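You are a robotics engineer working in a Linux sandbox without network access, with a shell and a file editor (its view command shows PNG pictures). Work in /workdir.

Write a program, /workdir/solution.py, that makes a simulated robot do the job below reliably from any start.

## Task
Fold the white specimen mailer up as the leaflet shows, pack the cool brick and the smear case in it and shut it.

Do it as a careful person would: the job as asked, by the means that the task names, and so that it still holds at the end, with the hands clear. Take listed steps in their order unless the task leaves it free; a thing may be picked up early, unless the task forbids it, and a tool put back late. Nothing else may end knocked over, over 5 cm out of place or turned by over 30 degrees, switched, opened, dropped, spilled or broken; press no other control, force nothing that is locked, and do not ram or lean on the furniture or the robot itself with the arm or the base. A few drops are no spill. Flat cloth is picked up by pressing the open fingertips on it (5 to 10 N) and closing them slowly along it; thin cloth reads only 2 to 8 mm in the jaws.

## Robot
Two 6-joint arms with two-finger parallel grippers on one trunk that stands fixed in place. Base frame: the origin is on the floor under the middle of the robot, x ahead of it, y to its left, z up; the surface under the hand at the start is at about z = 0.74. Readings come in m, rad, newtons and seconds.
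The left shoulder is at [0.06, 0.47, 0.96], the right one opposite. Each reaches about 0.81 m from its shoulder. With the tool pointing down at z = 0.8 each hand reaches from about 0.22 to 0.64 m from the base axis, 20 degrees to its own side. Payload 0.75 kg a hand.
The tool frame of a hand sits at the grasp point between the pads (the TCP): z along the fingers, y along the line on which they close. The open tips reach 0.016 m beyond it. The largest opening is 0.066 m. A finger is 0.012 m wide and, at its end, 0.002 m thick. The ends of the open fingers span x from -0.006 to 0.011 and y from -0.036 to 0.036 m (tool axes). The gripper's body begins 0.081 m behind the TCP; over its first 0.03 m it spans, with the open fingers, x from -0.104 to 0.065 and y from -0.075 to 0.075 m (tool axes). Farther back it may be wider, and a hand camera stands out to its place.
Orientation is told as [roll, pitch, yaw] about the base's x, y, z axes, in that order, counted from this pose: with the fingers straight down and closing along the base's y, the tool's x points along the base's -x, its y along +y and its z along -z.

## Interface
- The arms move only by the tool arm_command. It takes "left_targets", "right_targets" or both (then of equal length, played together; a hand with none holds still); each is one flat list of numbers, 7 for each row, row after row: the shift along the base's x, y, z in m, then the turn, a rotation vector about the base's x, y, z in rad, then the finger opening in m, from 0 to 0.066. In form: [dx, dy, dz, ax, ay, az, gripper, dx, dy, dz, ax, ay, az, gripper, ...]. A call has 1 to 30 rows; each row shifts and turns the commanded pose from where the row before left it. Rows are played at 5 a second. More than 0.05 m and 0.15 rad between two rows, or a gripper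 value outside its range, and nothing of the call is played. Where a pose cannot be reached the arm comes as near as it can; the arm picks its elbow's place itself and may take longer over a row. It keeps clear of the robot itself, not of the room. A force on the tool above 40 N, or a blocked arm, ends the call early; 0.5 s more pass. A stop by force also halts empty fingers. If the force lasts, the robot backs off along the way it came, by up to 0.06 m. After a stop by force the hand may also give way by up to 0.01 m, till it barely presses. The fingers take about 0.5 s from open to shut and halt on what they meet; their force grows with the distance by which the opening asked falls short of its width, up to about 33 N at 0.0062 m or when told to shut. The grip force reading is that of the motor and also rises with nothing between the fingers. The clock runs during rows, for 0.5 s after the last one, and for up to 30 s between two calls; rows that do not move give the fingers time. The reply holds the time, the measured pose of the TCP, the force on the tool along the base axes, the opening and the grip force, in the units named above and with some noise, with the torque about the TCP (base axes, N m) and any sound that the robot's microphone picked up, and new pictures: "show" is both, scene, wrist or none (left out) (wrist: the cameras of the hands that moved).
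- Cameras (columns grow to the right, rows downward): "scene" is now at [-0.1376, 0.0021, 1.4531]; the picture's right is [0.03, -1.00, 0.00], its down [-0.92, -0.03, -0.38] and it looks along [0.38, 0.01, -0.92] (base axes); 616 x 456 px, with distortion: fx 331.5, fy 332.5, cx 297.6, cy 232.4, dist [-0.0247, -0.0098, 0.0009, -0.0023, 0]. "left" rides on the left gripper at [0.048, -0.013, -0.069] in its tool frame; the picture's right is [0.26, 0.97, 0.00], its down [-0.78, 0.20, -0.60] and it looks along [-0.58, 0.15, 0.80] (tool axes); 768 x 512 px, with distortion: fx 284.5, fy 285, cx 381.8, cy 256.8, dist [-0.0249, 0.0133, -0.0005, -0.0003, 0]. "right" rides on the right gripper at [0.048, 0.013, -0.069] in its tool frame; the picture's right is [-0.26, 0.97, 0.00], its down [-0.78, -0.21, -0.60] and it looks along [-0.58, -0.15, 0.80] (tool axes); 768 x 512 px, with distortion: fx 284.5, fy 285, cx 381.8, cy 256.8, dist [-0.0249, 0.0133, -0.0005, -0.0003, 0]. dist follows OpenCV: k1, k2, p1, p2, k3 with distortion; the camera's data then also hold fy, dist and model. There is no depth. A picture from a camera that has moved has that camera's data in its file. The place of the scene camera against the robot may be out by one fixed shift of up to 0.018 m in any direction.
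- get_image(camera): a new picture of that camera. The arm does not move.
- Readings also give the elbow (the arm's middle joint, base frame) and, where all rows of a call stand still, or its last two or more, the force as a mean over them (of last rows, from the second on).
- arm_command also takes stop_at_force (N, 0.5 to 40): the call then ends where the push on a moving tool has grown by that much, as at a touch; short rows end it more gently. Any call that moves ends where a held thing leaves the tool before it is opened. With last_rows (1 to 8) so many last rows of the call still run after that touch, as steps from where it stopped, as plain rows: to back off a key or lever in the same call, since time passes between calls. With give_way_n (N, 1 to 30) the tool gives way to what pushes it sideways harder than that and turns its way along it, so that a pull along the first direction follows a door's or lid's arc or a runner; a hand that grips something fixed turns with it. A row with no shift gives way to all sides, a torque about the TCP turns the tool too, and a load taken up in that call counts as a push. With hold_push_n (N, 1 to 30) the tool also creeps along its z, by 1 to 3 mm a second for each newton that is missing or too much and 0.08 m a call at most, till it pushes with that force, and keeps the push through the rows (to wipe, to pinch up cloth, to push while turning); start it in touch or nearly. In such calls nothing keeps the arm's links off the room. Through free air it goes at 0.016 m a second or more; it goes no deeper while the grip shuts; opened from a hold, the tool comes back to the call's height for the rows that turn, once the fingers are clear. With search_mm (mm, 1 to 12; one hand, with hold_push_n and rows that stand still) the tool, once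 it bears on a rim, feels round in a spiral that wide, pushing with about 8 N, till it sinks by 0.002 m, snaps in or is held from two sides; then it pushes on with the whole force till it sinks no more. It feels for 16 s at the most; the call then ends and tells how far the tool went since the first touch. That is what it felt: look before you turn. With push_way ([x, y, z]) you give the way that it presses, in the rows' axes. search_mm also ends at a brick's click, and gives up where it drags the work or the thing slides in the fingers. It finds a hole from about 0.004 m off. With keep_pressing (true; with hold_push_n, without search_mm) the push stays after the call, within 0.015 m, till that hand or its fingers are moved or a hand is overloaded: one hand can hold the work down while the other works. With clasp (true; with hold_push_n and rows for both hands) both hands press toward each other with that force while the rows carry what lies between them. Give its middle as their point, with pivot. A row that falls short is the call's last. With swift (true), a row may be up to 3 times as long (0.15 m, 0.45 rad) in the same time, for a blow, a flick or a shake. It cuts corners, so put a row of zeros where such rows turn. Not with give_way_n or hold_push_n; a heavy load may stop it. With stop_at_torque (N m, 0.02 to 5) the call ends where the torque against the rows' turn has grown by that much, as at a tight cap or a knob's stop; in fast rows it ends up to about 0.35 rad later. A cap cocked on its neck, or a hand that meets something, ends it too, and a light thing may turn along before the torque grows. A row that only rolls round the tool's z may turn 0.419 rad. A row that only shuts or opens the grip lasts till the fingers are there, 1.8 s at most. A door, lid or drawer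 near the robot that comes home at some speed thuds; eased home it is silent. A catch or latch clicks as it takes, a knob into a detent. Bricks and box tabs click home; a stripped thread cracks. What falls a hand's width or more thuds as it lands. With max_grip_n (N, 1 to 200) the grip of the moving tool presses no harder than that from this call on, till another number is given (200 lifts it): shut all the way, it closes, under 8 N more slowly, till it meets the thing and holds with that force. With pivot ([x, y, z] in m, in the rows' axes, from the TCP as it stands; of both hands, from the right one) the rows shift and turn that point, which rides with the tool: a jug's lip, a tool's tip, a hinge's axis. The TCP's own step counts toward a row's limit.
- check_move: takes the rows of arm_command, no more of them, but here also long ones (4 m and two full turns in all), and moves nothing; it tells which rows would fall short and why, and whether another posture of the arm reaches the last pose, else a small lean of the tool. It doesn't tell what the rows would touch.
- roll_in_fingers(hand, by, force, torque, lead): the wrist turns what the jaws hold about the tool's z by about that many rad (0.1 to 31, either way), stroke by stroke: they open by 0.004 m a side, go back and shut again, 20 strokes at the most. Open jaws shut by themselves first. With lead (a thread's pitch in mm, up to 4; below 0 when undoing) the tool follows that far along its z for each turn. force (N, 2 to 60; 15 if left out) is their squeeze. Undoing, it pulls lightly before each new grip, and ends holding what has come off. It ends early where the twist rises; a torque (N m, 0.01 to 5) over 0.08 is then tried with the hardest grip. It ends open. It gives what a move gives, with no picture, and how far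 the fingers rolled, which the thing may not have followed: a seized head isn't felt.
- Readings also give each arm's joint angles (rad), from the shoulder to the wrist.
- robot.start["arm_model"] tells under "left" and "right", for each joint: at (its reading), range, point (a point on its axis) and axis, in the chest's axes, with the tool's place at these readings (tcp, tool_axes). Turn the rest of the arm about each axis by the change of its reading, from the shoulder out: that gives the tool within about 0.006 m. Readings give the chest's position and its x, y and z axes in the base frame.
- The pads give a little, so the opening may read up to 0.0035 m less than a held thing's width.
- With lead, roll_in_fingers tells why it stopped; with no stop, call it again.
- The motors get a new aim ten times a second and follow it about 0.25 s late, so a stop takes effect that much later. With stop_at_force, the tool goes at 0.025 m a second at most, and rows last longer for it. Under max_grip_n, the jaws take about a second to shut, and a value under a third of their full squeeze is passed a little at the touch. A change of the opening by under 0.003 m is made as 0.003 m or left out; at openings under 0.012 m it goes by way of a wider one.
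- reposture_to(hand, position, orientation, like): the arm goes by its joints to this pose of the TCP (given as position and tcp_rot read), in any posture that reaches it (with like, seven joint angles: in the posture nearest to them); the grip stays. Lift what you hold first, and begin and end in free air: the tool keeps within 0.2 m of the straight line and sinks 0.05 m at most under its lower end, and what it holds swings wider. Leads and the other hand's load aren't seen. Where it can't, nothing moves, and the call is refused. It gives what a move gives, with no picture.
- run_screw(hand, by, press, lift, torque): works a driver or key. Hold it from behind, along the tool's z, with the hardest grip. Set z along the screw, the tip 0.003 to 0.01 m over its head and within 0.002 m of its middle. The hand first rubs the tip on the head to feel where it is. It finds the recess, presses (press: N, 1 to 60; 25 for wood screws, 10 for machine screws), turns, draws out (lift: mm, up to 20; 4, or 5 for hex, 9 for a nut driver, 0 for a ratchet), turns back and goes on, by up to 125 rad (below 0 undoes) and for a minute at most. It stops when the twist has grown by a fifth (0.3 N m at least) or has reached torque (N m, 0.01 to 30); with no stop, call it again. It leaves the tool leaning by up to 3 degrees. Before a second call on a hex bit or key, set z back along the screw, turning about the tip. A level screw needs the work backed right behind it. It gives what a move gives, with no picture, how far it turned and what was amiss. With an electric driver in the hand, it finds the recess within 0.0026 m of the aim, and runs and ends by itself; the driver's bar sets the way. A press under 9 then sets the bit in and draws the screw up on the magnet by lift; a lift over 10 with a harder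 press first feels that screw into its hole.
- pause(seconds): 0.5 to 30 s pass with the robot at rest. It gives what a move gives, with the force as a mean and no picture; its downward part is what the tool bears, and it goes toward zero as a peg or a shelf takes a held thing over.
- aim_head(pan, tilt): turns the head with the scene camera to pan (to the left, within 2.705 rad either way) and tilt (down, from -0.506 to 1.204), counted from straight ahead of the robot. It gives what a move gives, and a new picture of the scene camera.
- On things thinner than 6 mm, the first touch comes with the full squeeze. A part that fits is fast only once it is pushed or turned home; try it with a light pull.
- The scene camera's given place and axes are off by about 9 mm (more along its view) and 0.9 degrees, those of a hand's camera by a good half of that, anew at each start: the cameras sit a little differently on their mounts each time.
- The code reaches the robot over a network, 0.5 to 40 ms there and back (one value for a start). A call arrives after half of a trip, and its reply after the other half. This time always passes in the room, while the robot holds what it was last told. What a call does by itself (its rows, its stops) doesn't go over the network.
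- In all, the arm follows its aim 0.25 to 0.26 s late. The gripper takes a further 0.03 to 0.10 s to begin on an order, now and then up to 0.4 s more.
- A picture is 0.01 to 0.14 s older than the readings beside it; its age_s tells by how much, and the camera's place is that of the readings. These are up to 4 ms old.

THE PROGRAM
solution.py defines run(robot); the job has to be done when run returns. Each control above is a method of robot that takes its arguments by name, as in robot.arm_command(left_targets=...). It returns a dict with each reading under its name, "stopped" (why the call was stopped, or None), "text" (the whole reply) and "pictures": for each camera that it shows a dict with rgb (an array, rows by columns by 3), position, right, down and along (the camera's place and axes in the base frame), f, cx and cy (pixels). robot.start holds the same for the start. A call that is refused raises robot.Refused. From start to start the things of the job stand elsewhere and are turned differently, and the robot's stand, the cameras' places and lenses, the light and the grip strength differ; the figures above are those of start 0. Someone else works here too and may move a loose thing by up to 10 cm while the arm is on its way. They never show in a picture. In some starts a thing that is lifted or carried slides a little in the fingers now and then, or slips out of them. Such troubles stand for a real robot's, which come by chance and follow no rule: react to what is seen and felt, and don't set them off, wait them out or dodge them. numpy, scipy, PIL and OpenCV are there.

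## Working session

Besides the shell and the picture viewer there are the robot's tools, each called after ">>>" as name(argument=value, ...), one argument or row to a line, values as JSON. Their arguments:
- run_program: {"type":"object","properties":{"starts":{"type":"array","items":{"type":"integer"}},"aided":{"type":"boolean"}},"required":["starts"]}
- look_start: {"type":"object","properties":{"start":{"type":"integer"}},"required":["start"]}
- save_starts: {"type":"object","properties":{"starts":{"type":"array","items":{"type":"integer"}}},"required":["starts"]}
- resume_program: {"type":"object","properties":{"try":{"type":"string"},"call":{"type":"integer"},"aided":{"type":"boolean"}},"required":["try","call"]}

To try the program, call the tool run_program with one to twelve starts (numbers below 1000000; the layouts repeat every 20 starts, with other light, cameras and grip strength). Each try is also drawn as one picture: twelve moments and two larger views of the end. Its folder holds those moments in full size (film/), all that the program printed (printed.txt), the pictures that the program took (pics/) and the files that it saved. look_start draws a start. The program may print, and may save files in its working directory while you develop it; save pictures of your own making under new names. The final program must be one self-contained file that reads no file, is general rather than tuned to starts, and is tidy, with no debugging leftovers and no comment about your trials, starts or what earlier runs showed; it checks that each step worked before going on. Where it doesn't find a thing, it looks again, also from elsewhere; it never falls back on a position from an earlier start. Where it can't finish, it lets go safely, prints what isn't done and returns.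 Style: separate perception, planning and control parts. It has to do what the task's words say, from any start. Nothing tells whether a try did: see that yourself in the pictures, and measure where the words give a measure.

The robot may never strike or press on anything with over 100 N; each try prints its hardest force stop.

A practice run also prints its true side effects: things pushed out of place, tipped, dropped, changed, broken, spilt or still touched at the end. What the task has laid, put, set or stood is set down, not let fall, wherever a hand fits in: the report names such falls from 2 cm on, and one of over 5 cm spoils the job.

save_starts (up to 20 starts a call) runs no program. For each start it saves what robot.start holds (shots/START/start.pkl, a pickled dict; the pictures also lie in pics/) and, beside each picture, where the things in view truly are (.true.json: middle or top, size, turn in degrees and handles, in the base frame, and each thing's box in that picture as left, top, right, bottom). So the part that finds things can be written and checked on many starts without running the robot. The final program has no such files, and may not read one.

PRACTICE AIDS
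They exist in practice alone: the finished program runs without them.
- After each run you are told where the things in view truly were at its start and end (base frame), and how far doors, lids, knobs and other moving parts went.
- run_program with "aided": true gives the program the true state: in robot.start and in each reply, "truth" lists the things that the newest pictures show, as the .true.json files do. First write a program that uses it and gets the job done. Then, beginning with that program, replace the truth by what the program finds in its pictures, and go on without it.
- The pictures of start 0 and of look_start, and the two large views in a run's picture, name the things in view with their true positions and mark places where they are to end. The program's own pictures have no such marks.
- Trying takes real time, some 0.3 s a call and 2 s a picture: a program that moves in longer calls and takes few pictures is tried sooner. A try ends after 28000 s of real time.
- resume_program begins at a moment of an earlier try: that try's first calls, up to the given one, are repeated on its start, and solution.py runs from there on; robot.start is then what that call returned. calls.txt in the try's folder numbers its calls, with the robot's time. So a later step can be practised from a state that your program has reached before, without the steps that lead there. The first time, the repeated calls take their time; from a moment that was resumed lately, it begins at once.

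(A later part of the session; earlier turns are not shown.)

```bash
cd /workdir && ls && cat solution.py && cat dev/lib.py && wc -l src/*.py
```

```text
dev
pics
runs
shots
solution.py
src
src_old1
start0
exec(open('/workdir/dev/lib.py').read())
def run(robot):
    rig=resume(robot,47,187); d=Dev(rig); B=d.B
    hand='right'; s=SIDE[hand]; other=OTHER[hand]; out=np.array([0,s,0.]); inner=f'{hand} inner'
    def A(a,t,i): return {f'{hand} outer':a,f'{hand} top':t,inner:i}
    d.lift_off('right'); d.move('right',rpy_pose((0.36,0.26*s,0.86),0,0,0),0.04)
    d.hold(other,-15,-s*32,attitude(0,-s*22,-s*90)); B=d.see()
    w=0.04; R=attitude(0,s*18,0); F=B.R@(-out); C=lowest_corner(R,w,out)
    def E(a,b): return B@under_edge(A(a,b/2,b/2),inner,(0,s*220.4),R,w,out)
    def push(a,b,P=4.5): return P*B.R@unit(M(0,s*98,0)-panel_poses(A(a,b/2,b/2))[inner]@M(0,s*220.4,0))
    start=E(0,0).shifted(-7*MM*F+M(0,0,1))
    d.move(hand,start.shifted(M(0,0,20)),w); d.land({hand:start},2); d.st('landed',hand,C)
    rig.follow({hand:[E(0,0).shifted(M(0,0,1))]*3},step=0.002,pushes={hand:6*F+(0,0,-2)}); d.st('in',hand,C)
    for arc in (((2,3),(4,9),(6,16)),((5,24),(3,32)),((1,40),),((0,48),),((0,56),),((0,64),)):
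        rig.follow({hand:[E(*k) for k in arc]},step=0.003,pushes={hand:[push(*k,7) for k in arc]}); d.st(arc[-1],hand,C)
    rig.take(rig.robot.pause(seconds=3))
    T=rig.goal(hand); rig.follow({hand:[T,T.shifted(-0.03*F)]},step=0.006,free=True); d.st('off',hand,C)
    R=attitude(0,s*42,0); C=lowest_corner(R,w,out)
    def Lo(y,z): return B@placed(M(0,s*y,z),R,C)
    rig.follow({hand:[Lo(240,25),Lo(230,8)]},step=0.008,free=True)
    rig.follow({hand:[Lo(228,2)]},step=0.003,free=True); d.st('low',hand,C)
    rig.follow({hand:[Lo(205,2)]},step=0.003,pushes={hand:2*F}); d.st('under',hand,C)
    if ang(rig).get('right outer',20)<2: return
    def P(a,t,i,lu,lv,yaw,w,finger,r=208): return B@against(A(a,t,i),inner,(-5,s*r),attitude(lu,s*lv,-s*yaw),w*MM,finger)
    rig.follow({hand:[P(a,t,i,0,42,0,40,out) for a,t,i in ((20,5,5),(40,7,7),(55,7,7),(70,7,7),(85,7,7),(90,12,12),(90,20,17))]},step=0.007); d.st('up',hand)
    snap(rig,'up')
    rig.take(rig.robot.pause(seconds=5))
    rig.follow({hand:[P(a,t,i,0,42,0,40,out) for a,t,i in ((85,7,7),(60,5,5),(35,0,0))]},step=0.012,free=True); d.st('back',hand)
    d.slide(hand,-0.03*rig.goal(hand).R[:,2]); B=d.see(f'{hand} outer',f'{hand} top',inner)
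    d.mailer.angles.update(A(50,3,3))
    K=[(35,2,2,15,56),(60,7,7,15,56),(88,7,7,15,56),(90,25,15,15,56),(90,50,15,15,56),(90,70,15,10,56)]
    path=[P(a,t,i,-8,lv,180,w,-out) for a,t,i,lv,w in K]
    d.move(hand,path[0].shifted(M(0,0,25)),0.056)
    rig.follow({hand:path[:1]},step=0.008,free=True)
    rig.follow({hand:path[1:]},step=0.006); d.st('over',hand); snap(rig,'over',('scene',hand))
    def S(t,i,lv):
        R=attitude(-8,s*lv,-s*180); tip=panel_poses(A(90,t,i))[inner]@M(-5,s*208,0)
        w=max((100.6*MM-s*tip[1])/np.cos(np.radians(lv)),0.008)
        return B@placed(tip,R,lowest_corner(R,w,-out)),w
    for seg in (((80,20,8),(90,30,5),(90,45,3)),((90,60,0),(90,75,0),(90,88,0))):
        Q=[S(*k) for k in seg]
        rig.follow({hand:[q[0] for q in Q]},{hand:[q[1] for q in Q]},step=0.003); d.st(seg[-1],hand); snap(rig,'in',('scene',hand))
    rig.grip({hand:0}); d.st('shut',hand)
    rig.grip({hand:0.03}); d.slide(hand,M(0,0,70)); d.st('open',hand);  snap(rig,'done',('scene',hand)); d.st('seen')
import glob,pickle,json
for _f in sorted(glob.glob('/workdir/src/[a-y]_*.py')): exec(compile(open(_f).read(),_f,'exec'))
np.set_printoptions(precision=2,suppress=True,linewidth=200)
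def mkview(cam,r,pic=None):
    pic=pic or r['pictures'][cam]
    if cam=='scene': return View(cam,pic)
    tool=Pose(r[cam+'_position'],Rotation.from_euler('xyz',r[cam+'_tcp_rot']).as_matrix()@FINGERS_DOWN)
    qm=np.array(r[cam+'_joint angles'])[[0,1,3,4,5,6]]; q=inverse(cam,tool,qm)
    if q is None or abs(q-qm).max()>0.01: q=qm
    return View(cam,pic,q,tool)
NAMES={'front wall':'front','back wall':'back','tuck flap':'tuck','lid':'lid'}
for _s in HANDS:
    for a,b in (('front ear','front ear'),('back ear','back ear'),('lid wing','wing'),('outer wall','outer'),('wall top','top'),('inner wall','inner')): NAMES[f'{_s} {a}']=f'{_s} {b}'
def truth(reply):
    ang={};other={}
    for t in reply.get('truth',[]):
        n=t['name'].replace('white specimen mailer','').strip()
        if 'now' in t: ang[NAMES[n]]=t['now']
        else: other[n or 'box']=t
    return ang,other
def short(n): return ''.join(w[0] for w in n.split()).upper() if ' ' in n else n
LAST={}
def tell(rig,tag=''):
    ang,o=truth(rig.reply); b=o.get('box',{})
    extra=[l for l in rig.reply['text'].split('\n') if not l.startswith(('time_s','left_','right_','chest','head')) and 'joints allow' not in l]
    print(f"#{rig.robot.n} {tag}",' '.join(f'{short(k)}={v:.1f}' for k,v in sorted(ang.items()) if abs(v-LAST.get(k,0))>0.7),f'n{len(ang)}',[round(x*1000) for x in b.get('centre',[])],b.get('yaw'),b.get('tilt') or '',*extra); LAST.update({k:v for k,v in ang.items() if abs(v-LAST.get(k,0))>0.7})
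class Counter:
    def __init__(s,r,n=0): s._r=r; s.n=n; s.start=r.start; s.Refused=r.Refused
    def __getattr__(s,k):
        f=getattr(s._r,k)
        def g(**kw): s.n+=1; return f(**kw)
        return g
def save(rig,name,**kw):
    r=rig.robot; rig.robot=None; rep=rig.reply; rig.reply=None
    d=dict(arms={h:dict(vars(a),aim=(a.aim.p,a.aim.R),reading=None) for h,a in rig.arms.items()},cal=rig.calibration.values,n=r.n,kw={k:(('Pose',v.p,v.R) if isinstance(v,Pose) else v) for k,v in kw.items()})
    pickle.dump(d,open(name+'.pkl','wb')); rig.robot=r; rig.reply=rep; print('saved',name,'at call',r.n)
def load(robot,path):
    d=pickle.load(open(path,'rb')); rig=Rig(Counter(robot,d['n'])); rig.calibration.values=d['cal']
    for h,a in rig.arms.items():
        v=d['arms'][h]; a.aim=Pose(*v['aim']); a.grip=v['grip']; a.sense=v['sense']
    return rig,{k:(Pose(*v[1:]) if isinstance(v,tuple) and v[0]=='Pose' else v) for k,v in d['kw'].items()}
def tip(rig,h,box,c=TIP): return (box.inverse()@rig.tool(h)@c)*1000
def M(*a): return np.array(a,float)*MM
def snap(rig,name,cams=('scene',)):
    ims=[]
    for c in cams:
        v=rig.look(c); im=v.raw[...,::-1]
        if c=='scene': im=cv2.resize(im[60:330,130:490],None,fx=512/270,fy=512/270,interpolation=cv2.INTER_CUBIC)
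        else: im=im[::-1,::-1]
        ims.append(im)
    cv2.imwrite(f'v_{rig.robot.n:03d}_{name}.jpg',np.hstack(ims))
import copy
SNAP={}; NOTES={}
def _plain(v):
    if isinstance(v,Pose): return ('Pose',v.p.copy(),v.R.copy())
    if isinstance(v,dict): return {k:_plain(x) for k,x in v.items()}
    return copy.deepcopy(v)
def _rich(v):
    if isinstance(v,tuple) and len(v)==3 and isinstance(v[0],str) and v[0]=='Pose': return Pose(*v[1:])
    if isinstance(v,dict): return {k:_rich(x) for k,x in v.items()}
    return v
def _snap(rig):
    if not hasattr(rig.robot,'n'): return
    SNAP[rig.robot.n]=_plain(dict(arms={h:dict(aim=a.aim,grip=a.grip,sense=a.sense,goal=a.goal,turning_point=a.turning_point,push=a.push) for h,a in rig.arms.items()},cal=rig.calibration.values,notes={k:(v() if callable(v) else v) for k,v in NOTES.items()}))
def _wrap(name):
    f=getattr(Rig,name)
    def g(self,*a,**k):
        _snap(self)
        try: return f(self,*a,**k)
        finally: _snap(self)
    setattr(Rig,name,g)
for _n in ('play','grip','look'): _wrap(_n)
import atexit; atexit.register(lambda: SNAP and pickle.dump(SNAP,open('states.pkl','wb')))
def resume(robot,run,call):
    S=pickle.load(open(glob.glob(f'/workdir/runs/{run:03d}_*/states.pkl')[0],'rb')); SNAP.update({k:v for k,v in S.items() if k<=call})
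    d=_rich(S[max(k for k in S if k<=call)]); rig=Rig(Counter(robot,call)); rig.calibration.values=d['cal']
    for h,a in rig.arms.items(): vars(a).update(d['arms'][h])
    NOTES.update(d['notes']); return rig
def true_box(rig):
    """Box pose from truth (yaw from panel centres where there are some)."""
    ang,o=truth(rig.reply); b=o['box']; c=np.array(b['centre']); yaw=np.radians(b['yaw']+90)
    return table_pose(c[0],c[1],yaw)
def ang(rig): return truth(rig.reply)[0]
def D(**k): return {n.replace('_',' '):v for n,v in k.items()}
def press(rig,h,pose,force,grip=None):
    g=None if grip is None else {h:grip}
    rig.follow({h:[pose.shifted((0,0,0.02))]},g,step=0.02,free=True)
    rig.follow({h:[pose.shifted((0,0,0.005))]},step=0.004,free=True)
    rig.follow({h:[pose]},step=0.002,pushes={h:(0,0,-1)})
    at=Pose((*pose.p[:2],rig.tool(h).p[2]),pose.R)
    rig.follow({h:[pose]*2},pushes={h:[(0,0,-force/2),(0,0,-force)]})
    return at
def tipdown(pt,R,w=0): 
    c=lowest_corner(R,w); P=placed(pt,R,TIP); return P.shifted((0,0,pt[2]-(P@c)[2]))
def look_truth(rig): rig.look('scene')
LOG=[]
_send=Rig.send
def _logged(self,rows,options):
    ok=_send(self,rows,options)
    r=self.reply
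    LOG.append(dict(n=getattr(self.robot,'n',0),moved=list(rows),opt=options,ok=ok,t=r['time_s'],**{h:dict(aim=(a.aim.p,a.aim.R),q=a.joints.copy(),F=np.array(r.get(h+'_mean force',r[h+'_contact_force'])),T=np.array(r[h+'_torque']),sense=a.sense.copy()) for h,a in self.arms.items()}))
    return ok
Rig.send=_logged
atexit.register(lambda: LOG and pickle.dump(LOG,open('log.pkl','wb')))
def TB(rig,look=True):
    """true box pose, refined from panel pivots"""
    if look: rig.look('scene')
    a,o=truth(rig.reply); b=o['box']; yaw=np.radians(b['yaw']+90); src=[(0,0)]; dst=[b['centre'][:2]]
    for t in rig.reply['truth']:
        n=NAMES.get(t['name'].replace('white specimen mailer','').strip())
        if n and PANELS[n].parent=='base': src.append(PANELS[n].pivot[:2]); dst.append(t['pivot'][:2])
    src=np.array(src,float); dst=np.array(dst)
    f=lambda x: np.r_[((src@rot_z(x[2])[:2,:2].T+x[:2]-dst)/0.0003).ravel(),(x[2]-yaw)/0.005]
    x=least_squares(f,[*b['centre'][:2],yaw]).x
    return table_pose(x[0]+0.0015,x[1],x[2],0.7404)
exec(open('/workdir/dev/clear.py').read())

def _base():
    return globals().get('Job',Workbench)
class Dev(_base()):
    """truth-fed job with shorthand; lengths mm, angles deg"""
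    def __init__(s,rig):
        super().__init__(rig)
        s.mailer=Mailer(NOTES.get('B'),NOTES.get('A')); NOTES['B']=lambda:s.mailer.pose; NOTES['A']=lambda:s.mailer.angles
        for it in s.items: it.pose=NOTES.get(it.name); NOTES[it.name]=lambda it=it:it.pose
        s.keep=NOTES.get('keep',{}); NOTES['keep']=lambda:s.keep
    B=property(lambda s:s.mailer.pose)
    def measure(s,*creases,cams=()):
        s.mailer.pose=TB(s.rig); s.mailer.angles.update(ang(s.rig))
        for c in cams: s.rig.look(c); s.mailer.angles.update(ang(s.rig))
        print('box',(s.B.p[:2]*1000).round(1),round(np.degrees(yaw_of(s.B)),1),*[f'{short(c)}={s.mailer.angles[c]:.0f}' for c in creases]); return s.B
    see=measure
    def find(s,item,cam='scene'):
        s.rig.look(cam); t=truth(s.rig.reply)[1][item.name]; item.pose=table_pose(*t['centre'][:2],np.radians(t['yaw']),t['foot_top_z'][0])
    def st(s,t,h=None,c=TIP): tell(s.rig,f"{t} "+(f"{tip(s.rig,h,s.B,c).round(1)} F{s.rig.arms[h].force.round(0)} w{s.rig.arms[h].width*1000:.1f}" if h else ''))
def pad_on(panel,point,edge,R,w,outward):
    c=lowest_corner(R,w,outward); s=np.sign(c[1]); T=placed(panel@point,R,c)
    over=s*(T.inverse()@(panel@edge))[1]-w/2
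    return T.shifted(max(over,0)*s*R[:,1])
def leaning(lu,lv,yaw): return rot_y(np.radians(lu))@attitude(0,lv,yaw)
  290 src/a_geometry.py
  224 src/b_perception.py
  204 src/c_control.py
  194 src/d_plan.py
  118 src/e_job.py
 1030 total
```

```bash
cd /workdir && cat src/a_geometry.py src/c_control.py
```

```text
"""Folds the specimen mailer, packs the cool brick and the smear case, and shuts the lid."""
from functools import lru_cache

import cv2
import numpy as np
from scipy.optimize import least_squares
from scipy.spatial import ConvexHull
from scipy.spatial.transform import Rotation

# ======================================================================================
# Geometry: frames, the arms, the hands and the mailer
# ======================================================================================

MM = 0.001
HANDS = ("left", "right")
SIDE = {"left": 1, "right": -1}
OTHER = {"left": "right", "right": "left"}
TABLE_Z = 0.74
OPEN = 0.066
TIP = np.array([3.5 * MM, 0, 16.5 * MM])
TIP_EDGES, TIP_THICKNESS = (-2 * MM, 9 * MM), 1.5 * MM


class Unfinished(Exception):
    """A step of the job could not be done."""


def mm(*values):
    return np.array(values, float) * MM


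def rot_x(a):
    c, s = np.cos(a), np.sin(a)
    return np.array([[1.0, 0, 0], [0, c, -s], [0, s, c]])


def rot_y(a):
    c, s = np.cos(a), np.sin(a)
    return np.array([[c, 0, s], [0, 1.0, 0], [-s, 0, c]])


def rot_z(a):
    c, s = np.cos(a), np.sin(a)
    return np.array([[c, -s, 0], [s, c, 0], [0, 0, 1.0]])


def rot_vec(v):
    return cv2.Rodrigues(np.asarray(v, float))[0]


def vec_rot(matrix):
    return Rotation.from_matrix(matrix).as_rotvec()


def unit(v):
    v = np.asarray(v, float)
    return v / np.linalg.norm(v)


def wrap(angle):
    return (angle + np.pi) % (2 * np.pi) - np.pi


class Pose:
    """A rigid placement: rotation matrix R and position p."""

    def __init__(self, p=(0, 0, 0), R=None):
        self.p = np.array(p, float)
        self.R = np.eye(3) if R is None else np.array(R, float)

    def __matmul__(self, other):
        if isinstance(other, Pose):
            return Pose(self.p + self.R @ other.p, self.R @ other.R)
        return np.asarray(other, float) @ self.R.T + self.p

    def inverse(self):
        return Pose(-self.R.T @ self.p, self.R.T)

    def shifted(self, by):
        return Pose(self.p + by, self.R)

    def toward(self, other, share):
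        turn = vec_rot(other.R @ self.R.T)
        return Pose(self.p + share * (other.p - self.p), rot_vec(share * turn) @ self.R)

    def gap(self, other):
        """Distance and angle to another pose."""
        return np.linalg.norm(other.p - self.p), np.linalg.norm(vec_rot(other.R @ self.R.T))


def nudge(six):
    """The small pose change given by a rotation vector and a shift."""
    return Pose(six[3:6], rot_vec(six[:3]))


def table_pose(x, y, yaw, z=TABLE_Z):
    return Pose((x, y, z), rot_z(yaw))


def yaw_of(pose):
    return np.arctan2(pose.R[1, 0], pose.R[0, 0])


# ---- the arms ----

FINGERS_DOWN = np.diag([-1.0, 1.0, -1.0])
UPPER_ARM, FOREARM, WRIST_TO_TCP = np.array([0.05955, 0, 0.3]), 0.3, 0.2
JOINT_RANGE = np.array([[-3.054, 3.054], [-1.815, 1.221], [0.035, 3.106],
                        [-3.054, 3.054], [-1.832, 2.199], [-3.054, 3.054]])


def shoulder(hand):
    return np.array([0.06, 0.47 * SIDE[hand], 0.96])


def arm_chain(hand, q):
    """Tool pose, and a point on each joint's axis with that axis, at joint angles q."""
    s = -SIDE[hand]
    waist = rot_z(s * q[0])
    upper = waist @ rot_y(q[1])
    fore = upper @ rot_y(q[2])
    rolled = fore @ rot_z(s * q[3])
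    tool = rolled @ rot_y(q[4]) @ rot_z(s * q[5])
    root = shoulder(hand)
    elbow = root + upper @ UPPER_ARM
    wrist = elbow + FOREARM * fore[:, 2]
    points = np.array([root, root, elbow, wrist, wrist, wrist])
    axes = np.array([(0, 0, s), waist[:, 1], waist[:, 1], s * fore[:, 2], rolled[:, 1], s * tool[:, 2]])
    return Pose(wrist + WRIST_TO_TCP * tool[:, 2], tool), points, axes


def forward(hand, q):
    return arm_chain(hand, q)[0]


def inverse(hand, pose, like=None):
    """Elbow-up joint angles for a tool pose, with the wrist posture nearest to `like`; None if too far."""
    s = -SIDE[hand]
    wrist = pose.p - WRIST_TO_TCP * pose.R[:, 2] - shoulder(hand)
    upper, bend = np.linalg.norm(UPPER_ARM), np.arctan2(UPPER_ARM[0], UPPER_ARM[2])
    cosine = (wrist @ wrist - upper ** 2 - FOREARM ** 2) / (2 * upper * FOREARM)
    if abs(cosine) > 1:
        return None
    heading, elbow = np.arctan2(wrist[1], wrist[0]), np.arccos(cosine)
    lift = (np.arctan2(np.hypot(wrist[0], wrist[1]), wrist[2]) - bend
            - np.arctan2(FOREARM * np.sin(elbow), upper + FOREARM * cosine))
    rest = (rot_z(heading) @ rot_y(lift + elbow + bend)).T @ pose.R
    roll, pitch = np.arctan2(rest[1, 2], rest[0, 2]), np.arccos(np.clip(rest[2, 2], -1, 1))
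    spin = np.arctan2(rest[2, 1], -rest[2, 0])
    plain = np.array([s * heading, lift, elbow + bend, s * roll, pitch, s * spin])
    if like is None:
        return plain
    flipped = np.r_[plain[:3], wrap(plain[3] + np.pi), -pitch, wrap(plain[5] + np.pi)]
    return min(plain, flipped, key=lambda q: np.abs(q - like).sum())


def joint_margin(q):
    return min((q - JOINT_RANGE[:, 0]).min(), (JOINT_RANGE[:, 1] - q).min())


def weight_torques(hand, q):
    """Rough torque of the arm's own weight about each joint."""
    tool, points, axes = arm_chain(hand, q)
    lumps = ((0.8, (points[1] + points[2]) / 2, 1), (0.9, (points[2] + points[4]) / 2, 2),
             (0.9, (points[4] + tool.p) / 2, 5))
    torques = np.zeros(6)
    for mass, centre, last in lumps:
        arm = centre - points[:last + 1]
        torques[:last + 1] += 9.8 * mass * (arm[:, 0] * axes[:last + 1, 1] - arm[:, 1] * axes[:last + 1, 0])
    return torques


def jacobian(hand, q, point=(0, 0, 0)):
    """Speed of a point of the tool (three rows) and turn of the tool (three rows) for each joint."""
    tool, points, axes = arm_chain(hand, q)
    return np.vstack([np.cross(axes, tool @ point - points).T, axes.T])


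# ---- the mailer: u runs from the front wall to the lid, v to the left, w up ----

CARD = 2.8 * MM
BASE_U, BASE_V = 56.5 * MM, 98.2 * MM
EAR_V, TOP_V, INNER_V, INNER_END = 94.8 * MM, 156.4 * MM, 163.1 * MM, 220.4 * MM
LID_U, TUCK_U, TUCK_END, WING_V = 114.4 * MM, 224.4 * MM, 276.9 * MM, 87.2 * MM


class Panel:
    """One flat piece of the blank: its outline (mm), and the crease that joins it to its parent."""

    def __init__(self, parent, pivot, axis, outline):
        self.parent = parent
        self.pivot = np.array([pivot[0], pivot[1], CARD / 2])
        self.axis = np.array([axis[0], axis[1], 0.0])
        points = np.array(outline, float) * MM
        ahead = np.roll(points, -1, 0)
        anticlockwise = (points[:, 0] * ahead[:, 1] - points[:, 1] * ahead[:, 0]).sum() > 0
        self.outline = points if anticlockwise else points[::-1]


def blank_panels():
    def both_sides(half):
        return half + [(u, -v) for u, v in half[::-1]]

    def both_ends(half):
        return half + [(-u, v) for u, v in half[::-1]]

    ear = [(59.5, 94.8), (59.5, 144.3), (63.5, 148.2), (96.7, 148.2), (110.8, 123.1), (112.6, 94.8)]
    wing = [(117.2, 87.2), (118.8, 96), (122.6, 104), (129, 112), (137.8, 120), (149.6, 128.4),
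            (163.7, 136.6), (200.9, 136.6), (218.4, 87.2)]
    panels = {
        "base": Panel(None, (0, 0), (1, 0), both_sides([(-56.5, 98.2), (56.5, 98.2)])),
        "front": Panel("base", (-BASE_U, 0), (0, 1), both_sides(
            [(-104.2, 3), (-107.5, 8.3), (-114.7, 11), (-114.7, 96.3), (-56.5, 96.3)])),
        "back": Panel("base", (BASE_U, 0), (0, -1), both_sides([(56.5, 96.3), (114.4, 96.3)])),
        "lid": Panel("back", (LID_U, 0), (0, -1), both_sides([(114.4, 88.3), (224.4, 88.3)])),
        "tuck": Panel("lid", (TUCK_U, 0), (0, -1), both_sides(
            [(224.4, 82.7), (255, 82.7), (263.5, 81), (270.5, 76.3), (275.2, 69.3), (276.9, 61)])),
    }
    for side, s in SIDE.items():
        def add(name, parent, v, outline):
            panels[f"{side} {name}"] = Panel(parent, (0, s * v), (s, 0), [(a, s * b) for a, b in outline])

        add("front ear", "front", EAR_V, [(-u, v) for u, v in ear])
        add("back ear", "back", EAR_V, ear)
        add("wing", "lid", WING_V, wing)
        add("outer", "base", BASE_V, both_ends([(58, 98.2), (58, 156.4)]))
        add("top", f"{side} outer", TOP_V, both_ends([(54, 156.4), (54, 163.1)]))
        add("inner", f"{side} top", INNER_V, both_ends([(54, 163.1), (50.8, 220.4)]))
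    return panels


PANELS = blank_panels()
CREASES = [name for name in PANELS if name != "base"]


def panel_poses(angles):
    """Where each panel is in the mailer's frame, for crease angles in degrees (flat where not given)."""
    poses = {"base": Pose()}
    for name in CREASES:
        panel = PANELS[name]
        turn = rot_vec(panel.axis * np.radians(angles.get(name, 0.0)))
        poses[name] = poses[panel.parent] @ Pose(panel.pivot - turn @ panel.pivot, turn)
    return poses


def inside_polygon(outline, points):
    a, b = outline[None], np.roll(outline, -1, 0)[None]
    x, y = points[:, :1], points[:, 1:2]
    straddles = (a[..., 1] > y) != (b[..., 1] > y)
    crossing = a[..., 0] + (y - a[..., 1]) * (b[..., 0] - a[..., 0]) / (b[..., 1] - a[..., 1] + 1e-12)
    return (straddles & (x < crossing)).sum(1) % 2 == 1


@lru_cache(None)
def panel_points(name):
    """Points spread over a panel and along its outline, halfway through the card."""
    outline = PANELS[name].outline
    low, high = outline.min(0) + 5 * MM, outline.max(0)
    grid = np.mgrid[low[0]:high[0]:12 * MM, low[1]:high[1]:12 * MM].reshape(2, -1).T
    rim = [np.linspace(a, b, int(np.linalg.norm(b - a) / (6 * MM)) + 2)[1:]
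           for a, b in zip(outline, np.roll(outline, -1, 0))]
    points = np.vstack([grid[inside_polygon(outline, grid)], *rim])
    return np.c_[points, np.full(len(points), CARD / 2)]


class Mailer:
    """The mailer's pose on the table and the angles of its creases."""

    def __init__(self, pose, angles=None):
        self.pose = pose
        self.angles = {**dict.fromkeys(CREASES, 0.0), **(angles or {})}

    def bent(self, angles):
        return Mailer(self.pose, {**self.angles, **angles})

    def panels(self):
        return {name: self.pose @ pose for name, pose in panel_poses(self.angles).items()}

    def points(self):
        return np.vstack([pose @ panel_points(name) for name, pose in self.panels().items()])


class Item:
    """A flat block to be packed; the x axis of its pose runs along its length."""

    def __init__(self, name, size):
        self.name, self.size, self.pose = name, size, None

    def points(self):
        return self.pose @ (np.mgrid[-0.5:0.5:9j, -0.5:0.5:5j, 1:1:1j].reshape(3, -1).T * self.size)


# ======================================================================================
# Control
# ======================================================================================

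MOVING_JOINTS = [0, 1, 3, 4, 5, 6]


class Arm:
    """One soft arm: where it is, what it was last told, and how far its joints trail their command."""

    SAG = np.array([0, 2.6, 2.0, 0, 3.0, 0]) * 1e-3            # rad for each N m of weight
    DRAG = np.array([2.5, 3.2, 4.0, 2.6, 3.6, 3.2]) * 1e-3     # rad, against the joint's motion
    STIFFNESS = np.array([60.0, 260, 210, 30, 60, 10])         # N m for each rad
    GIVE = 0.2                                                 # share of the strain that the joints really move
    DRAG_BY_LOAD = np.array([0, 1.4, 1.05, 0, 0, 0]) * 1e-3

    def __init__(self, hand, reply):
        self.hand = hand
        self.read(reply)
        self.aim = self.reading
        self.grip = OPEN
        self.sense = np.zeros(6)
        self.restart()

    def read(self, reply):
        def value(name):
            return np.array(reply[f"{self.hand}_{name}"], float)

        self.reading = Pose(value("position"), Rotation.from_euler("xyz", value("tcp_rot")).as_matrix() @ FINGERS_DOWN)
        coarse = value("joint angles")[MOVING_JOINTS]
        off = forward(self.hand, coarse)
        error = np.r_[(self.reading.p - off.p) / 0.1e-3, vec_rot(self.reading.R @ off.R.T) / 0.5e-3]
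        slopes = jacobian(self.hand, coarse) / np.array([0.1e-3] * 3 + [0.5e-3] * 3)[:, None]
        self.joints = coarse + np.linalg.solve(slopes.T @ slopes + np.eye(6) / 1.5e-3 ** 2, slopes.T @ error)
        self.width, self.force = float(value("width")), value("contact_force")

    def lead(self, q, sense):
        """How far the command must be ahead of joint angles q that are moving in that sense."""
        load = weight_torques(self.hand, q)
        return -self.SAG * load + (self.DRAG + self.DRAG_BY_LOAD * np.abs(load)) * sense

    def commands(self, joint_path, pushes):
        """The aims that make the joints follow the path while the fingertips push with the given forces."""
        aims = []
        self.travel = np.zeros(6)
        for q, push in zip(joint_path, pushes):
            strain = jacobian(self.hand, q, TIP)[:3].T @ push / self.STIFFNESS
            moved = q + self.GIVE * strain - self.turning_point
            going = (np.abs(moved) > 1.2e-3) | (moved * self.sense > 0)
            sense = np.where(going, np.sign(moved), self.sense)
            self.travel = np.where(sense == self.sense, self.travel, 0) + np.abs(moved) * going
            self.turning_point, self.sense = self.turning_point + moved * going, sense
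            aims.append(forward(self.hand, q + self.lead(q, self.sense) + strain))
            self.goal, self.push = q, np.array(push, float)
        return aims

    def restart(self):
        """Plans the next move from where the arm is, not from where it was sent."""
        self.goal, self.turning_point, self.push = self.joints, self.joints, np.zeros(3)

    def learn(self):
        """After a move through free air, corrects the record of the command by where the arm came to rest."""
        told = inverse(self.hand, self.aim, self.joints)
        implied = self.joints + self.lead(self.joints, self.sense)
        if told is None or abs(self.joints[4]) < 0.15:
            self.aim = self.aim.toward(forward(self.hand, implied), 0.5)
        else:
            missed = implied - told
            trust = np.where((self.travel > 6e-3) | (np.abs(missed) > 0.012), 0.85, 0.4)
            self.aim = forward(self.hand, told + trust * missed)
        self.restart()


class Rig:
    """The robot's two arms and its cameras, in true coordinates."""

    def __init__(self, robot):
        self.robot = robot
        self.reply = robot.start
        self.calibration = Calibration()
        self.arms = {hand: Arm(hand, robot.start) for hand in HANDS}
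        self.sounds = ""

    def take(self, reply):
        self.reply = reply
        for arm in self.arms.values():
            arm.read(reply)

    def joints(self, hand):
        return self.arms[hand].joints + self.calibration.offsets(hand)

    def tool(self, hand):
        return forward(hand, self.joints(hand))

    def goal(self, hand):
        return forward(hand, self.arms[hand].goal + self.calibration.offsets(hand))

    def look(self, camera):
        picture = self.robot.get_image(camera=camera)["pictures"][camera]
        arm = self.arms.get(camera)
        view = View(camera, picture, arm.joints, arm.reading) if arm else View(camera, picture)
        view.pose = self.calibration.camera_pose(view)
        return view

    def solve_path(self, hand, poses):
        path, q = [], self.joints(hand)
        for pose in poses:
            q = inverse(hand, pose, q)
            if q is None or joint_margin(q - self.calibration.offsets(hand)) < 0.02:
                raise Unfinished(f"the {hand} hand cannot reach {np.round(pose.p, 3)}")
            path.append(q)
        return path

    def play(self, joint_paths, grips=None, free=True, pushes=None, **options):
        """Plays paths of true joint angles, one entry a row; `grips` holds an opening or one for each row."""
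        count = max(len(path) for path in joint_paths.values())
        rows = {}
        for hand, path in joint_paths.items():
            arm = self.arms[hand]
            path = [q - self.calibration.offsets(hand) for q in path]
            grip = np.atleast_1d((grips or {}).get(hand, arm.grip))
            aims = arm.commands(path, np.broadcast_to((pushes or {}).get(hand, np.zeros(3)), (len(path), 3)))
            rows[hand] = [(aims[min(k, len(aims) - 1)], grip[min(k, len(grip) - 1)]) for k in range(count)]
        rows = self.within_limits(rows)
        for first in range(0, len(next(iter(rows.values()))), 30):
            if not self.send({hand: part[first:first + 30] for hand, part in rows.items()}, options):
                return False
        if free is not False:
            for hand in (joint_paths if free is True else free):
                self.arms[hand].learn()
        return True

    def within_limits(self, rows):
        """Splits rows that are too long for the robot."""
        split = {hand: [] for hand in rows}
        before = {hand: self.arms[hand].aim for hand in rows}
        for step in zip(*rows.values()):
            step = dict(zip(rows, step))
            parts = max(int(np.max(np.divide(before[hand].gap(aim), (0.048, 0.145)))) + 1
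                        for hand, (aim, _) in step.items())
            for hand, (aim, grip) in step.items():
                split[hand] += [(before[hand].toward(aim, (k + 1) / parts), grip) for k in range(parts)]
                before[hand] = aim
        return split

    def send(self, rows, options):
        targets = {}
        for hand, part in rows.items():
            arm, flat = self.arms[hand], []
            for aim, grip in part:
                arm.grip = float(np.clip(grip, 0, OPEN))
                flat += [*(aim.p - arm.aim.p), *vec_rot(aim.R @ arm.aim.R.T), arm.grip]
                arm.aim = aim
            targets[f"{hand}_targets"] = [float(x) for x in flat]
        self.take(self.robot.arm_command(show="none", **targets, **options))
        text = self.reply["text"]
        for hand in rows:
            if self.reply["stopped"] or f"{hand} hand out of reach" in text:
                self.arms[hand].aim, self.arms[hand].sense = self.arms[hand].reading, np.zeros(6)
                self.arms[hand].restart()
        return not self.reply["stopped"] and "out of reach" not in text

    def follow(self, paths, grips=None, step=4 * MM, free=False, pushes=None, **options):
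        """Leads the hands in straight lines through their lists of poses, in step with each other.

        `grips` and `pushes` hold one value for a hand, or one for each of its poses.
        """
        count = max(len(path) for path in paths.values())

        def padded(values):
            return list(values) + [values[-1]] * (count - len(values))

        knots = {hand: [(self.goal(hand), self.arms[hand].grip, self.arms[hand].push)] + list(zip(
            padded(path), padded(np.atleast_1d((grips or {}).get(hand, self.arms[hand].grip))),
            padded(np.reshape((pushes or {}).get(hand, np.zeros(3)), (-1, 3))))) for hand, path in paths.items()}
        dense = {hand: [] for hand in paths}
        for k in range(count):
            parts = max(int(np.max(np.divide(own[k][0].gap(own[k + 1][0]), (step, min(0.13, 9 * step))))) + 1
                        for own in knots.values())
            for hand, own in knots.items():
                (pose, grip, push), (next_pose, next_grip, next_push) = own[k:k + 2]
                dense[hand] += [(pose.toward(next_pose, s), grip + s * (next_grip - grip), push + s * (next_push - push))
                                for s in np.arange(1, parts + 1) / parts]
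        return self.play({hand: self.solve_path(hand, [row[0] for row in rows]) for hand, rows in dense.items()},
                         {hand: [row[1] for row in rows] for hand, rows in dense.items()}, free,
                         {hand: [row[2] for row in rows] for hand, rows in dense.items()}, **options)

    def swing(self, hand, joint_path, opening):
        """Swings a hand through free air along a path of joint angles, easing into its end."""
        tail = [joint_path[-2] + share * (joint_path[-1] - joint_path[-2]) for share in (0.7, 1.0)]
        return self.play({hand: joint_path[1:-1] + tail}, {hand: opening})

    def settle(self, goals, tolerance=1.2 * MM, tries=3):
        """Creeps the last millimetres to the goals in free air."""
        for _ in range(tries):
            off = {hand: goal for hand, goal in goals.items() if self.tool(hand).gap(goal)[0] > tolerance}
            if not off:
                break
            self.follow({hand: [goal] for hand, goal in off.items()}, step=2 * MM, free=True)

    def grip(self, openings, rows=3, **options):
        self.send({hand: [(self.arms[hand].aim, width)] * rows for hand, width in openings.items()}, options)
```

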